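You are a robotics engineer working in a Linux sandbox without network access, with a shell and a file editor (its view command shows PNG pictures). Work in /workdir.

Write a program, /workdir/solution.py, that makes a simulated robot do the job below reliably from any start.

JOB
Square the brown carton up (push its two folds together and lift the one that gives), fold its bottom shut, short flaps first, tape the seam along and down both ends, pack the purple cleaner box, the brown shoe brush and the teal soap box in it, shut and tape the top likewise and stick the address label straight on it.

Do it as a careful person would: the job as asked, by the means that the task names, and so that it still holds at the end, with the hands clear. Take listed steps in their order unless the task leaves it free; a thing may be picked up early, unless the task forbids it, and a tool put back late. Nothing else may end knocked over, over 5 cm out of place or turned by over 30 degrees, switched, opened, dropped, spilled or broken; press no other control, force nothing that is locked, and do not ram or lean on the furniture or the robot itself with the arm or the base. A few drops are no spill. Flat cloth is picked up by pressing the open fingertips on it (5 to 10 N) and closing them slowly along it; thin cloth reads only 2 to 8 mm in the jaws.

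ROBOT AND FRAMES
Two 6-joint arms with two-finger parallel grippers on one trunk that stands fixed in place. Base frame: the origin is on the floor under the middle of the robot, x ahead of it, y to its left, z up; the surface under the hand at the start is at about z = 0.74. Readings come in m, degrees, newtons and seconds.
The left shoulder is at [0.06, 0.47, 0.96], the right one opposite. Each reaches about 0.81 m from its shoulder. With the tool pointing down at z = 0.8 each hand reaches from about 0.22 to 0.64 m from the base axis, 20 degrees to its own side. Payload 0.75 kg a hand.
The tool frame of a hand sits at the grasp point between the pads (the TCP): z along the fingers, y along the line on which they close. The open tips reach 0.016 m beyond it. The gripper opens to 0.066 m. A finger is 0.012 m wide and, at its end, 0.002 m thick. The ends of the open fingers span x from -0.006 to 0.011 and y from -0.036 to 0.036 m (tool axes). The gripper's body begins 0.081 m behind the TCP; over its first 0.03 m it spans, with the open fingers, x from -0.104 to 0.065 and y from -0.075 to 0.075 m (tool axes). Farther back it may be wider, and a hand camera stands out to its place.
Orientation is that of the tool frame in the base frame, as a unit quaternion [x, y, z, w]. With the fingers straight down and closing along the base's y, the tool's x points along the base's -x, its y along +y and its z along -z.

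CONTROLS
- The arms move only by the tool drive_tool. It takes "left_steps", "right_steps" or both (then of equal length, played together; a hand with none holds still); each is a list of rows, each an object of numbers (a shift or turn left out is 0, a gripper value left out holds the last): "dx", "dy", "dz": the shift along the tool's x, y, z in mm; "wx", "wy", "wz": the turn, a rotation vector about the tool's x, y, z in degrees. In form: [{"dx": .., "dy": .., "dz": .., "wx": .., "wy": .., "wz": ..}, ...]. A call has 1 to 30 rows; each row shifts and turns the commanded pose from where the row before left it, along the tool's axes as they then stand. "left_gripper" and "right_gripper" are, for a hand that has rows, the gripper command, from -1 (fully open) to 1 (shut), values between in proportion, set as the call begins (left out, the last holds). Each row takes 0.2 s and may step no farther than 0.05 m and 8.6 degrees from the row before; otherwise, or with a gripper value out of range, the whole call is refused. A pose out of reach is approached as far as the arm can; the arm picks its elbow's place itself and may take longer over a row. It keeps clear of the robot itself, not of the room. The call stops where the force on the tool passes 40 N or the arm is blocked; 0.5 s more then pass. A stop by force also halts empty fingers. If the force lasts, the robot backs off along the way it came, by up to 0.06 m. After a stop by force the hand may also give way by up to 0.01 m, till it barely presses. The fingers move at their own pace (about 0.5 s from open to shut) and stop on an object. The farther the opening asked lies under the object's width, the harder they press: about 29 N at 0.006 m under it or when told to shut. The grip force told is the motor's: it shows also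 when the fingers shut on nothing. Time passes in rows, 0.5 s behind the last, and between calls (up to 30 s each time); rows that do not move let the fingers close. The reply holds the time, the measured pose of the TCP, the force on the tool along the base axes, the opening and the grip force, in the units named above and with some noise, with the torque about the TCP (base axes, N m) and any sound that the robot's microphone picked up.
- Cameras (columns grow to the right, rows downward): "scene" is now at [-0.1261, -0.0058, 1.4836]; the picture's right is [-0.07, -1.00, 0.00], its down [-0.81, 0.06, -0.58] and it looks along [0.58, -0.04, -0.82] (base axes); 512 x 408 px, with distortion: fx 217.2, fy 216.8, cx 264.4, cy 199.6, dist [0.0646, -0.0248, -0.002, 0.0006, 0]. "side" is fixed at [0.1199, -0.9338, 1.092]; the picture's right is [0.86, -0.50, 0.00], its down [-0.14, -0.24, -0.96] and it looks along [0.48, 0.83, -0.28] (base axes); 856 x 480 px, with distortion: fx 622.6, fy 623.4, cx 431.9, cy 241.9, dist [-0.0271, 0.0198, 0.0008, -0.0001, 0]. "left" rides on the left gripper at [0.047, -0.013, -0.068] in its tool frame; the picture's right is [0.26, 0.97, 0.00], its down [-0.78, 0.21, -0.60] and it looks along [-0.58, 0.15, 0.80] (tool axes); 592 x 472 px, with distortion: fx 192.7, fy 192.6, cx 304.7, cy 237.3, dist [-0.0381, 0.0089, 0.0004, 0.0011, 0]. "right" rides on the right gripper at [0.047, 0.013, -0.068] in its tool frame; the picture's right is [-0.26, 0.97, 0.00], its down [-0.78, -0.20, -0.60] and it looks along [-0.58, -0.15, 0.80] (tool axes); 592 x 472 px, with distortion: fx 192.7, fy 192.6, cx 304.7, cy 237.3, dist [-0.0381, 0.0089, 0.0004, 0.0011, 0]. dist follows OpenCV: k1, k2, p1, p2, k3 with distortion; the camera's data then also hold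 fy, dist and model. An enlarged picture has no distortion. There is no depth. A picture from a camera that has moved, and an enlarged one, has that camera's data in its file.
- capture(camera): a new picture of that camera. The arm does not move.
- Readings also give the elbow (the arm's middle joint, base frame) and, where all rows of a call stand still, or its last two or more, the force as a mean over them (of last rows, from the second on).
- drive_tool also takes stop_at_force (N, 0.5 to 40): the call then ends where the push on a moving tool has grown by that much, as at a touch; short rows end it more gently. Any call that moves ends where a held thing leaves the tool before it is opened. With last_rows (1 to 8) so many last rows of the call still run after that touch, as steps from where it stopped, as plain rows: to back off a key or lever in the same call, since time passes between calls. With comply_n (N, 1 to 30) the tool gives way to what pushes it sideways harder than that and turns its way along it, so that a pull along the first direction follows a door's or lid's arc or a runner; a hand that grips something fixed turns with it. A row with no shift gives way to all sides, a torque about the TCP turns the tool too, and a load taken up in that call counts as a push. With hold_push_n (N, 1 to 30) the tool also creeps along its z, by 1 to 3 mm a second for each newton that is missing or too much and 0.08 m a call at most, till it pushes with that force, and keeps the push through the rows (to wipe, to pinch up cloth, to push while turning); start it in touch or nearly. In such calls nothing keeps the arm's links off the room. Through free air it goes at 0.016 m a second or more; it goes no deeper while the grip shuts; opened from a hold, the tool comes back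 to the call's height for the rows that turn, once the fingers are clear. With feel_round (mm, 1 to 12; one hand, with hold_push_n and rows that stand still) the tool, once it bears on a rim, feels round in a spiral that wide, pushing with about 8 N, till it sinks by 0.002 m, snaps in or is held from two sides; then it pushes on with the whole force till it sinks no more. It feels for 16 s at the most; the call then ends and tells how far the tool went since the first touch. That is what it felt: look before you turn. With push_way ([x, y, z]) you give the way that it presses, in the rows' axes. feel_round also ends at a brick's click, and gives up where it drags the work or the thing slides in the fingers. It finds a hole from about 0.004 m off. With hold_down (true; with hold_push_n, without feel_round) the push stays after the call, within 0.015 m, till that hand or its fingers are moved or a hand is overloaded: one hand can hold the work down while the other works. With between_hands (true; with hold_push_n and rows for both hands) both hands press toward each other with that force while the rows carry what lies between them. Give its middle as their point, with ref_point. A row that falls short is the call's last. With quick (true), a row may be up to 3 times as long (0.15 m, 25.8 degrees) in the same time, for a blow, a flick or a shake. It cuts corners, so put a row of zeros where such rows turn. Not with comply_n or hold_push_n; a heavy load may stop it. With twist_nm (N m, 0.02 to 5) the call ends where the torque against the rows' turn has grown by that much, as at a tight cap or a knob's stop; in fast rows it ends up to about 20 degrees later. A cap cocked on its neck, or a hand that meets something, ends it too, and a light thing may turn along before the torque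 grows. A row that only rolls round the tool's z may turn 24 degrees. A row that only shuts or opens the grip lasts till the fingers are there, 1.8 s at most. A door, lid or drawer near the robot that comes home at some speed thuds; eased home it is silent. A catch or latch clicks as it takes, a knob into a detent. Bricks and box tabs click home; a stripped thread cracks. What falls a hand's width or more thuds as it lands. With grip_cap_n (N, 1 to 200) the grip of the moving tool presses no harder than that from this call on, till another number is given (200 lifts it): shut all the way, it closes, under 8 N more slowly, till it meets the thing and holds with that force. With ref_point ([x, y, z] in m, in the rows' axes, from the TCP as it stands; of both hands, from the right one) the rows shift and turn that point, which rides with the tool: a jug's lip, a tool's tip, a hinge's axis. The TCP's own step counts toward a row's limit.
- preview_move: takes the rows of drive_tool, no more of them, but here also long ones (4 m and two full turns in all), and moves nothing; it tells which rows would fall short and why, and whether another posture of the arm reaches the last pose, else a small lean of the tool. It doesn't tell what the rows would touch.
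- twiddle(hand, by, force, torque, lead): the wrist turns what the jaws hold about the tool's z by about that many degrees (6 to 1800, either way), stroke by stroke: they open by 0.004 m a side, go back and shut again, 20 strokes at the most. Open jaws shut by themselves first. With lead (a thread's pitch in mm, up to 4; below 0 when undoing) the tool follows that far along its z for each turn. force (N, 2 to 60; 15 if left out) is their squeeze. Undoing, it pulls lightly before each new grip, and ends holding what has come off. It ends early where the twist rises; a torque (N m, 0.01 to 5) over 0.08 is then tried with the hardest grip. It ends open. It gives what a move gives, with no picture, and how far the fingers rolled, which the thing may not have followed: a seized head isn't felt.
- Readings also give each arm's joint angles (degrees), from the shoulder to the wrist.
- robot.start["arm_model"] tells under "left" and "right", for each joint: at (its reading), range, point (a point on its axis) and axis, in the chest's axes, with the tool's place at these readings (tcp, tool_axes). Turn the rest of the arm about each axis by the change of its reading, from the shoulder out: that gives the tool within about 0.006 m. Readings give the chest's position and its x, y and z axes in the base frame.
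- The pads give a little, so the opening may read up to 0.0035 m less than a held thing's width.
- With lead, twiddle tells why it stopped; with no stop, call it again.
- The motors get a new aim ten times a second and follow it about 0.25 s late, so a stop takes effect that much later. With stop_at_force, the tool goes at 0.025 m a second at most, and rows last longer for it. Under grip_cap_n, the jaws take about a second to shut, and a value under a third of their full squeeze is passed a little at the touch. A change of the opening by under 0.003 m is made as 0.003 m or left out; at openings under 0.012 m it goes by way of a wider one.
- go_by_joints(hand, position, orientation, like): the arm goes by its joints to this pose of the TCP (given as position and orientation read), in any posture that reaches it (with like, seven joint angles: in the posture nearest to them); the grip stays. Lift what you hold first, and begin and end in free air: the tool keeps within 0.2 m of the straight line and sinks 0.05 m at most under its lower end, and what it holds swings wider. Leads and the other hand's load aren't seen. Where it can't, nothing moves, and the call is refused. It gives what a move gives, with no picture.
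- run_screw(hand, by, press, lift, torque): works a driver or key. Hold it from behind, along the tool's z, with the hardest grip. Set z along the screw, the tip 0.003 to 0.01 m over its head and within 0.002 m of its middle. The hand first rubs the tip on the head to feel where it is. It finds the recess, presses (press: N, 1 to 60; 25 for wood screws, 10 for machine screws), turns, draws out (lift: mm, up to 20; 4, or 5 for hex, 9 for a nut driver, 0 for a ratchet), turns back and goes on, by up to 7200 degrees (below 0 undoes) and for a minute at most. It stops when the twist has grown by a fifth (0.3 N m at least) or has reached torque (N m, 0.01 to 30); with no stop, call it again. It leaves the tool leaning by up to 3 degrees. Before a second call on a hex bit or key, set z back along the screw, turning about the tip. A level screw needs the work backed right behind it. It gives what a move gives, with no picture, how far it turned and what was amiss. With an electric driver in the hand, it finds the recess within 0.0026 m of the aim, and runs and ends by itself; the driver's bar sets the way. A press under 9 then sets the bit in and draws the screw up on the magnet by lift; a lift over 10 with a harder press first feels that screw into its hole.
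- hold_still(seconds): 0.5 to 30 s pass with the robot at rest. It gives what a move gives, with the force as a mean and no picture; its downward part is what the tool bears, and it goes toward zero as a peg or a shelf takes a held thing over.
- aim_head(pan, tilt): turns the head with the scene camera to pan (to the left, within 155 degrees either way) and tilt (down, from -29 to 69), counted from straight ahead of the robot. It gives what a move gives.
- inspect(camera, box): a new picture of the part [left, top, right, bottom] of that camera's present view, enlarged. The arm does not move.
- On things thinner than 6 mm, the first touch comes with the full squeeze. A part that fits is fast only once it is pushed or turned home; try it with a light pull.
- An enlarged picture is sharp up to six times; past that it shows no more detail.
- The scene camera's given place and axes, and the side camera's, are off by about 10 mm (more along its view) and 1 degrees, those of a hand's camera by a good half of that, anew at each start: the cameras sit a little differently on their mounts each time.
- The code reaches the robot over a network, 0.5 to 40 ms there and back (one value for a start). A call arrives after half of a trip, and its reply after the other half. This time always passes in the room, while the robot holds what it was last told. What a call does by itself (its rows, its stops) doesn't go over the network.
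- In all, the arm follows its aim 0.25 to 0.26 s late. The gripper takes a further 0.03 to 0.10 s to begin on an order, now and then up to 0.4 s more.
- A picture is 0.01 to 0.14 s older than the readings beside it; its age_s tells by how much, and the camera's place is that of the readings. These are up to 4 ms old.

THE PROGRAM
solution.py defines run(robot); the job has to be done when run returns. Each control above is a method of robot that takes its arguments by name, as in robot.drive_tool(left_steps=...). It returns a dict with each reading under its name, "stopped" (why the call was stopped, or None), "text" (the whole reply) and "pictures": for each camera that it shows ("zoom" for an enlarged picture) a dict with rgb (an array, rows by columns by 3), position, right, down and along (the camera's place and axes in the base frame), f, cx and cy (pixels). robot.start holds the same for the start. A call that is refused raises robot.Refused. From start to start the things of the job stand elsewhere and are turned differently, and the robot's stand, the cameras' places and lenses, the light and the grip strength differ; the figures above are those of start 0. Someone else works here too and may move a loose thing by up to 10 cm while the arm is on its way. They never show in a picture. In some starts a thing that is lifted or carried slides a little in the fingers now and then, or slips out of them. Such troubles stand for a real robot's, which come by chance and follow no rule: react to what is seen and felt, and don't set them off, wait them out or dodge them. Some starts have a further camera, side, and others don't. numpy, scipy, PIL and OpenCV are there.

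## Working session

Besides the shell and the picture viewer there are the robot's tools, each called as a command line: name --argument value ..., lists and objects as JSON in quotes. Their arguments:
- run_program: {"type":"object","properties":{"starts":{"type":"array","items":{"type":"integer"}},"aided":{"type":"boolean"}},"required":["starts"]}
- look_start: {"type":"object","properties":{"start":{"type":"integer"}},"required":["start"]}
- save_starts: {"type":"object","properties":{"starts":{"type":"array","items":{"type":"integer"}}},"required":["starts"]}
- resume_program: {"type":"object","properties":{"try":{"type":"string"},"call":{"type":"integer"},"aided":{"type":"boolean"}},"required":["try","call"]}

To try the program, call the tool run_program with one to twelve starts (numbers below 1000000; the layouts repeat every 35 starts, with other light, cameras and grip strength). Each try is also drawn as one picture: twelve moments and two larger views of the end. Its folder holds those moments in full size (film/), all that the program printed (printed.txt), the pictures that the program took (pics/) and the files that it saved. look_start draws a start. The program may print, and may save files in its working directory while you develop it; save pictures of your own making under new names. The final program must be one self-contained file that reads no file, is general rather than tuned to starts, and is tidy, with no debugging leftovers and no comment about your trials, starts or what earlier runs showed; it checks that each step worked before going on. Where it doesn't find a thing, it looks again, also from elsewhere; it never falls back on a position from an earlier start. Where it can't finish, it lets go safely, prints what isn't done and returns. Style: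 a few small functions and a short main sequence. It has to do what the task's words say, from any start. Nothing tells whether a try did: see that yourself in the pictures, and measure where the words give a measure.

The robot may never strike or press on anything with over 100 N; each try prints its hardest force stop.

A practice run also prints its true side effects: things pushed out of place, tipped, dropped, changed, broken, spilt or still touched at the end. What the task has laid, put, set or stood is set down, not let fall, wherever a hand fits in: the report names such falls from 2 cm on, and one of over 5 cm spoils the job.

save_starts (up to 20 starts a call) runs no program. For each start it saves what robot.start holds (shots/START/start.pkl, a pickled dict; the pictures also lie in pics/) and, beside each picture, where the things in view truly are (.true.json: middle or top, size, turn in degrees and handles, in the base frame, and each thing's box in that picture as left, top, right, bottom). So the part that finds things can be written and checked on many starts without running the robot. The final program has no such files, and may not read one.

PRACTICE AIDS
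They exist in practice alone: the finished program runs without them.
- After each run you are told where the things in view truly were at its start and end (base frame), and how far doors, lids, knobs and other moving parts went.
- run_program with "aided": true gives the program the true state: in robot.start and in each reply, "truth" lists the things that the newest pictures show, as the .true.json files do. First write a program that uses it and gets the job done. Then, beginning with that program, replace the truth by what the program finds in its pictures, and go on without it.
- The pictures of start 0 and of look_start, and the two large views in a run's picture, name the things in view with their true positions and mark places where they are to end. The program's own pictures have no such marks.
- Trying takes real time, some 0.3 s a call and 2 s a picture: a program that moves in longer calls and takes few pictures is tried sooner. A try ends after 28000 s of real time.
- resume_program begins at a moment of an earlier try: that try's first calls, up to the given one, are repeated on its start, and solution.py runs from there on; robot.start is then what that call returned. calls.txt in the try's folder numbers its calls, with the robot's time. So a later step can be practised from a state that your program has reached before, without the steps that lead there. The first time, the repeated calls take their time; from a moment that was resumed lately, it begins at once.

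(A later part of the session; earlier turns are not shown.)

```bash
cd /workdir; wc -l src/*.py; ls tools
```

```text
  106 src/a_base.py
  253 src/b_robot.py
  118 src/c_view.py
  192 src/d_things.py
  149 src/e_eyes.py
   59 src/f_calibrate.py
   89 src/g_job.py
  140 src/h_goods.py
  119 src/i_erect.py
  188 src/j_fold.py
  129 src/k_tape.py
   63 src/l_label.py
   59 src/m_main.py
 1664 total
col.py
design.py
dev.py
err.py
fix.pkl
fric.py
fric2.py
fric3.py
fric4.py
layouts.pkl
layouts.py
mk_layouts.py
mock.py
mont.py
scan1.py
scan2.py
stiff.py
stiff2.py
summ.py
t1.py
t2.py
t3.py
t4.py
t5.py
t6.py
t7.py
t8.py
t9.py
topv.py
v.py
```

```bash
cd /workdir; cat src/a_base.py src/b_robot.py
```

```text
"""Erects, tapes, packs, closes and labels the brown carton with two arms.

Lengths are in metres, angles in degrees, places in the base frame. A pose is (position, rotation matrix).
Everything is found by fitting silhouettes of known shapes to the colours in the head camera's pictures.
"""
import copy
import itertools
import math
import re
from dataclasses import dataclass, replace

import cv2
import numpy as np
from scipy.optimize import least_squares
from scipy.spatial.transform import Rotation

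TABLE = 0.74
UP = np.array([0.0, 0.0, 1.0])
LEFT, RIGHT = "left", "right"
SIDE = {LEFT: 1, RIGHT: -1}


class Failed(Exception):
    """A step could not be done."""


class GaveUp(Exception):
    """A step failed again and again."""


# ------------------------------------------------------------------ geometry

def vec(*values):
    return np.array(values, float)


def sin(angle):
    return math.sin(math.radians(angle))


def cos(angle):
    return math.cos(math.radians(angle))


def unit(v):
    return np.asarray(v, float) / np.linalg.norm(v)


def wrap(angle, period=360):
    return (angle + period / 2) % period - period / 2


def turn(rotvec):
    return cv2.Rodrigues(np.radians(np.asarray(rotvec, float)))[0]


def turn_of(R):
    return Rotation.from_matrix(R).as_rotvec(degrees=True)


def rot_x(a):
    return np.array([[1, 0, 0], [0, cos(a), -sin(a)], [0, sin(a), cos(a)]])


def rot_y(a):
    return np.array([[cos(a), 0, sin(a)], [0, 1, 0], [-sin(a), 0, cos(a)]])


def rot_z(a):
    return np.array([[cos(a), -sin(a), 0], [sin(a), cos(a), 0], [0, 0, 1]])


def heading(yaw):
    """The level direction at this yaw and the one to its left."""
    return vec(cos(yaw), sin(yaw), 0), vec(-sin(yaw), cos(yaw), 0)


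def tilted(toward, angle):
    """Straight down, tilted toward a level direction."""
    return toward * sin(angle) - UP * cos(angle)


def frame(z, x):
    """The tool orientation with fingers along z and its x axis nearest to x."""
    z = unit(z)
    x = unit(x - (x @ z) * z)
    return np.column_stack([x, np.cross(z, x), z])


def blend(a, b, part):
    return a[0] + (b[0] - a[0]) * part, a[1] @ turn(turn_of(a[1].T @ b[1]) * part)


def shifted(pose, by):
    return pose[0] + by, pose[1]


def cuboid(xs, ys, zs):
    return np.array(list(itertools.product(xs, ys, zs)), float)


CORNERS = cuboid((-1, 1), (-1, 1), (-1, 1))


def cylinder(x, y, radius, zs):
    return np.array([(x + radius * cos(a), y + radius * sin(a), z) for z in zs for a in range(0, 360, 12)])


# ------------------------------------------------------------------ the arms

SHOULDER = {LEFT: vec(.06, .47, .96), RIGHT: vec(.06, -.47, .96)}
UPPER_ARM, FOREARM, HAND, KINK = .3059, .3, .2, 11.2
LIMITS = np.array([(-175, 175), (-104, 70), (2, 178), (-175, 175), (-105, 126), (-175, 175)])
PLAY = vec(.22, .75, .56, .31, .36, .3)     # friction keeps each joint this far behind its aim
FINGERTIP, OPEN = vec(.003, 0, .016), .066
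DOWN = np.diag([-1.0, 1.0, -1.0])
REST = {LEFT: (vec(.28, .50, 1.05), DOWN), RIGHT: (vec(.28, -.55, 1.05), DOWN)}
READY = {LEFT: (vec(.28, .28, 1.04), DOWN), RIGHT: (vec(.28, -.36, 1.04), DOWN)}


def forward(hand, q):
    s = -SIDE[hand]
    upper, fore = rot_z(s * q[0]) @ rot_y(q[1] + KINK), rot_z(s * q[0]) @ rot_y(q[1] + q[2])
    R = fore @ rot_z(s * q[3]) @ rot_y(q[4]) @ rot_z(s * q[5])
    return SHOULDER[hand] + upper[:, 2] * UPPER_ARM + fore[:, 2] * FOREARM + R[:, 2] * HAND, R


def to_wrist(hand, pose):
    return pose[0] - pose[1][:, 2] * HAND - SHOULDER[hand]


def inverse(hand, pose, near=None):
    """The joint angles for a pose (those closest to near, if given), or None out of reach."""
    d, s = to_wrist(hand, pose), -SIDE[hand]
    span = np.linalg.norm(d)
    if not .1 < span < UPPER_ARM + FOREARM - .002:
        return None
    pan, dip = np.degrees([math.atan2(d[1], d[0]), math.acos(d[2] / span)])
    upper = dip - math.degrees(math.acos((UPPER_ARM ** 2 + span ** 2 - FOREARM ** 2) / (2 * UPPER_ARM * span)))
    fore = dip + math.degrees(math.acos((FOREARM ** 2 + span ** 2 - UPPER_ARM ** 2) / (2 * FOREARM * span)))
    M = (rot_z(pan) @ rot_y(fore)).T @ pose[1]
    wrist = np.degrees([s * math.atan2(M[1, 2], M[0, 2]), math.acos(np.clip(M[2, 2], -1, 1)),
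                        s * math.atan2(M[2, 1], -M[2, 0])])
    q = vec(s * pan, upper - KINK, fore - upper + KINK, *wrist)
    if near is None:
        return q
    flipped = q * vec(1, 1, 1, 1, -1, 1) + vec(0, 0, 0, 180, 0, 180)
    return min((near + wrap(k - near) for k in (q, flipped)), key=lambda k: np.abs(k - near).sum())


def room(q):
    """How far the joints are from their ends."""
    return -99.0 if q is None else float(np.minimum(q - LIMITS[:, 0], LIMITS[:, 1] - q).min())


def reachable(hand, pose):
    """Whether the arm gets there with room to spare, clear of the robot's own platform."""
    (x, _, z), q = pose[0] - pose[1][:, 2] * .12, inverse(hand, pose)
    return (math.hypot(max(x - .17, 0), max(z - .83, 0)) > .085 and room(q) > 5 and q[4] > 15
            and np.linalg.norm(to_wrist(hand, pose)) < .594)


def by_tip(point, R):
    return point - R @ FINGERTIP, R


def leaning(hand, pose):
    """The pose, with the wrist leant toward the shoulder about the fingertips as far as the reach calls for."""
    tip = pose[0] + pose[1] @ FINGERTIP
    for _ in range(50):
        d = to_wrist(hand, pose)
        if np.linalg.norm(d) < .588:
            break
        pose = by_tip(tip, turn(unit(np.cross(pose[1][:, 2], d))) @ pose[1])
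    return pose


def raised(waypoint, by):
    """A waypoint that much higher, or shifted by that vector; the hands lean if they have to."""
    return {hand: leaning(hand, shifted(pose, by if np.ndim(by) else UP * by)) for hand, pose in waypoint.items()}


def backed(waypoint, by):
    """A waypoint drawn back along the fingers."""
    return {hand: leaning(hand, shifted(pose, -pose[1][:, 2] * by)) for hand, pose in waypoint.items()}


def rows_between(a, b, step, angle):
    distance, rotation = np.linalg.norm(b[0] - a[0]), np.linalg.norm(turn_of(a[1].T @ b[1]))
    return max(1, math.ceil(max(distance / step, rotation / angle) - 1e-6))


class Arm:
    """Where one arm is meant to be, and what is known of its errors."""

    def __init__(self, hand, reply):
        self.hand = hand
        self.offset = np.zeros(6)           # true joint angles minus those read
        self.loaded = False
        self.start_from(reply)

    def reading(self, reply):
        return np.delete(reply[f"{self.hand}_joint angles"], 2)

    def start_from(self, reply):
        self.joints = self.reading(reply) + self.offset
        self.way, self.bias = np.zeros(6), np.zeros(6)
        self.command = self.aim(self.joints)

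    def aim(self, q):
        """The command that brings the arm to these joint angles in spite of its weight and friction."""
        upper, fore = sin(q[1] + KINK), sin(q[1] + q[2])
        hand = fore * cos(q[4]) + cos(q[1] + q[2]) * cos(q[3]) * sin(q[4])
        sag = vec(0, 1.17 * upper + .68 * fore + .16 * hand, .32 * fore + .13 * hand, 0, 0, 0)
        play = PLAY + vec(0, .39 * abs(sag[1]), 0, 0, 0, 0)
        return forward(self.hand, q - self.offset + self.bias + play * self.way - sag)

    def aims(self, path):
        """The commands for a path of joint angles; the first one only takes up the play."""
        commands = []
        for q in path:
            self.way = np.where(np.abs(q - self.joints) > .02, np.sign(q - self.joints), self.way)
            commands += [self.aim(q)] if commands else [self.aim(self.joints), self.aim(q)]
            self.joints = q
        return commands

    def row(self, pose):
        p, R = self.command
        self.command = pose
        step = np.r_[R.T @ (pose[0] - p) * 1000, turn_of(R.T @ pose[1])]
        return dict(zip(("dx", "dy", "dz", "wx", "wy", "wz"), step.tolist()))


class Rig:
    """Moves the hands to true poses. A waypoint is a dict with a pose for one hand or for each."""

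    def __init__(self, robot):
        self.robot, self.reply, self.heard = robot, robot.start, []
        self.arms = {hand: Arm(hand, robot.start) for hand in SIDE}

    def joints(self, hand):
        return self.arms[hand].reading(self.reply) + self.arms[hand].offset

    def pose(self, hand):
        return forward(hand, self.joints(hand))

    def goal(self, hand):
        return forward(hand, self.arms[hand].joints)

    def goals(self):
        return {hand: self.goal(hand) for hand in SIDE}

    def lag(self, hand):
        """How far something keeps the hand from its goal."""
        return np.linalg.norm(self.pose(hand)[0] - self.goal(hand)[0])

    def width(self, hand):
        return self.reply[f"{hand}_gripper_width"]

    def wait(self, seconds):
        self.reply = self.robot.hold_still(seconds=seconds)

    def grip(self, widths):
        """Sets the opening of the jaws; 0 shuts them."""
        for hand, width in widths.items():
            self.arms[hand].loaded &= width == 0
        self.play({hand: [self.arms[hand].command] * 3 for hand in widths}, widths)

    def take(self, hands, least, most):
        """Shuts the jaws and checks that they hold something of about the right width."""
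        self.grip(dict.fromkeys(hands, 0))
        if not all(least < self.width(hand) < most for hand in hands):
            raise Failed("the jaws did not close on the thing")
        for hand in hands:
            self.arms[hand].loaded = True

    def move(self, *waypoints, step=.04, jaws=None, settle=False):
        """Moves along straight lines, by this step at most in each row."""
        paths = {hand: [self.arms[hand].joints] for waypoint in waypoints for hand in waypoint}
        for waypoint in waypoints:
            starts = {hand: forward(hand, path[-1]) for hand, path in paths.items()}
            rows = max(rows_between(starts[hand], pose, step, 7.5) for hand, pose in waypoint.items())
            for row, (hand, path) in itertools.product(range(rows), paths.items()):
                q = inverse(hand, blend(starts[hand], waypoint.get(hand, starts[hand]), (row + 1) / rows), path[-1])
                if room(q) < 1:
                    raise Failed(f"the {hand} arm does not reach")
                path.append(q)
        self.follow(paths, jaws, settle)

    def swing(self, waypoint, point=np.zeros(3), jaws=None, settle=False):
        """Turns the wrist joints evenly to a pose, while a point in the tool's frame goes straight there."""
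        ends = {hand: inverse(hand, pose) for hand, pose in waypoint.items()}
        for hand, q in ends.items():
            if room(q) < 1:
                raise Failed(f"the {hand} arm does not reach")
        rows = max(max(math.ceil(np.abs(q - self.arms[hand].joints).max() / 7),
                       rows_between(self.goal(hand), waypoint[hand], .04, 7.5)) for hand, q in ends.items())
        self.follow({hand: straightened(hand, np.linspace(self.arms[hand].joints, q, rows + 1), point)
                     for hand, q in ends.items()}, jaws, settle)

    def follow(self, paths, jaws, settle):
        self.play({hand: self.arms[hand].aims(path[1:]) for hand, path in paths.items()}, jaws)
        for _ in range(2 if settle else 0):
            off = [hand for hand in paths if self.lag(hand) > .002]
            for arm in map(self.arms.get, off):
                error = arm.joints - self.joints(arm.hand)
                arm.bias = np.clip(arm.bias + error, -3, 3)
                arm.way = np.where(np.abs(error) > .15, np.sign(error), arm.way)
            if off:
                self.play({hand: [self.arms[hand].aim(self.arms[hand].joints)] for hand in off})

    def play(self, commands, jaws=None):
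        """Sends commanded poses as rows, in as many calls as they need."""
        jaws = jaws or {}
        count = max(map(len, commands.values()))
        commands = {hand: [self.arms[hand].command] * count for hand in jaws} | commands
        rows, last = [], {hand: self.arms[hand].command for hand in commands}
        for poses in zip(*commands.values()):
            poses = dict(zip(commands, poses))
            parts = max(rows_between(last[hand], pose, .049, 8.5) for hand, pose in poses.items())
            rows += [{h: blend(last[h], pose, (i + 1) / parts) for h, pose in poses.items()} for i in range(parts)]
            last = poses
        grippers = {f"{hand}_gripper": 1 - 2 * min(width / OPEN, 1) for hand, width in jaws.items()}
        for first in range(0, len(rows), 30):
            steps = {f"{h}_steps": [self.arms[h].row(row[h]) for row in rows[first:first + 30]] for h in commands}
            self.reply = self.robot.drive_tool(**steps, **grippers)
            self.heard += re.findall(r"\b(rip|snap)\b", self.reply["text"])
            trouble = self.reply["stopped"] or "out of reach" in self.reply["text"] and "a pose is out of reach"
            if trouble:
                for hand in commands:
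                    self.arms[hand].start_from(self.reply)
                raise Failed(trouble)

    def jump(self, hand, pose):
        """Goes by the joints through free air; this also clears any drift of the commanded pose."""
        arm = self.arms[hand]
        q = inverse(hand, pose)
        p, R = forward(hand, q - arm.offset)
        self.reply = self.robot.go_by_joints(hand=hand, position=p.tolist(), like=np.insert(q, 2, 0).tolist(),
                                             orientation=Rotation.from_matrix(R).as_quat().tolist())
        arm.start_from(self.reply)
        if self.reply["stopped"]:
            raise Failed(self.reply["stopped"])
        arm.joints, arm.command = q, (p, R)


def straightened(hand, path, point):
    """A path of joint angles, with shoulder and elbow set so that a point in the tool's frame goes straight."""
    def place(q):
        p, R = forward(hand, q)
        return p + R @ point

    for q, target in zip(path[1:-1], np.linspace(place(path[0]), place(path[-1]), len(path))[1:-1]):
        for _ in range(3):
            here = place(q)
            J = np.column_stack([place(q + nudge) - here for nudge in np.eye(6)[:3]])
            q[:3] += np.linalg.solve(J.T @ J + 2e-7 * np.eye(3), J.T @ (target - here))
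            q[2] = max(q[2], KINK + 15)
    return path
```

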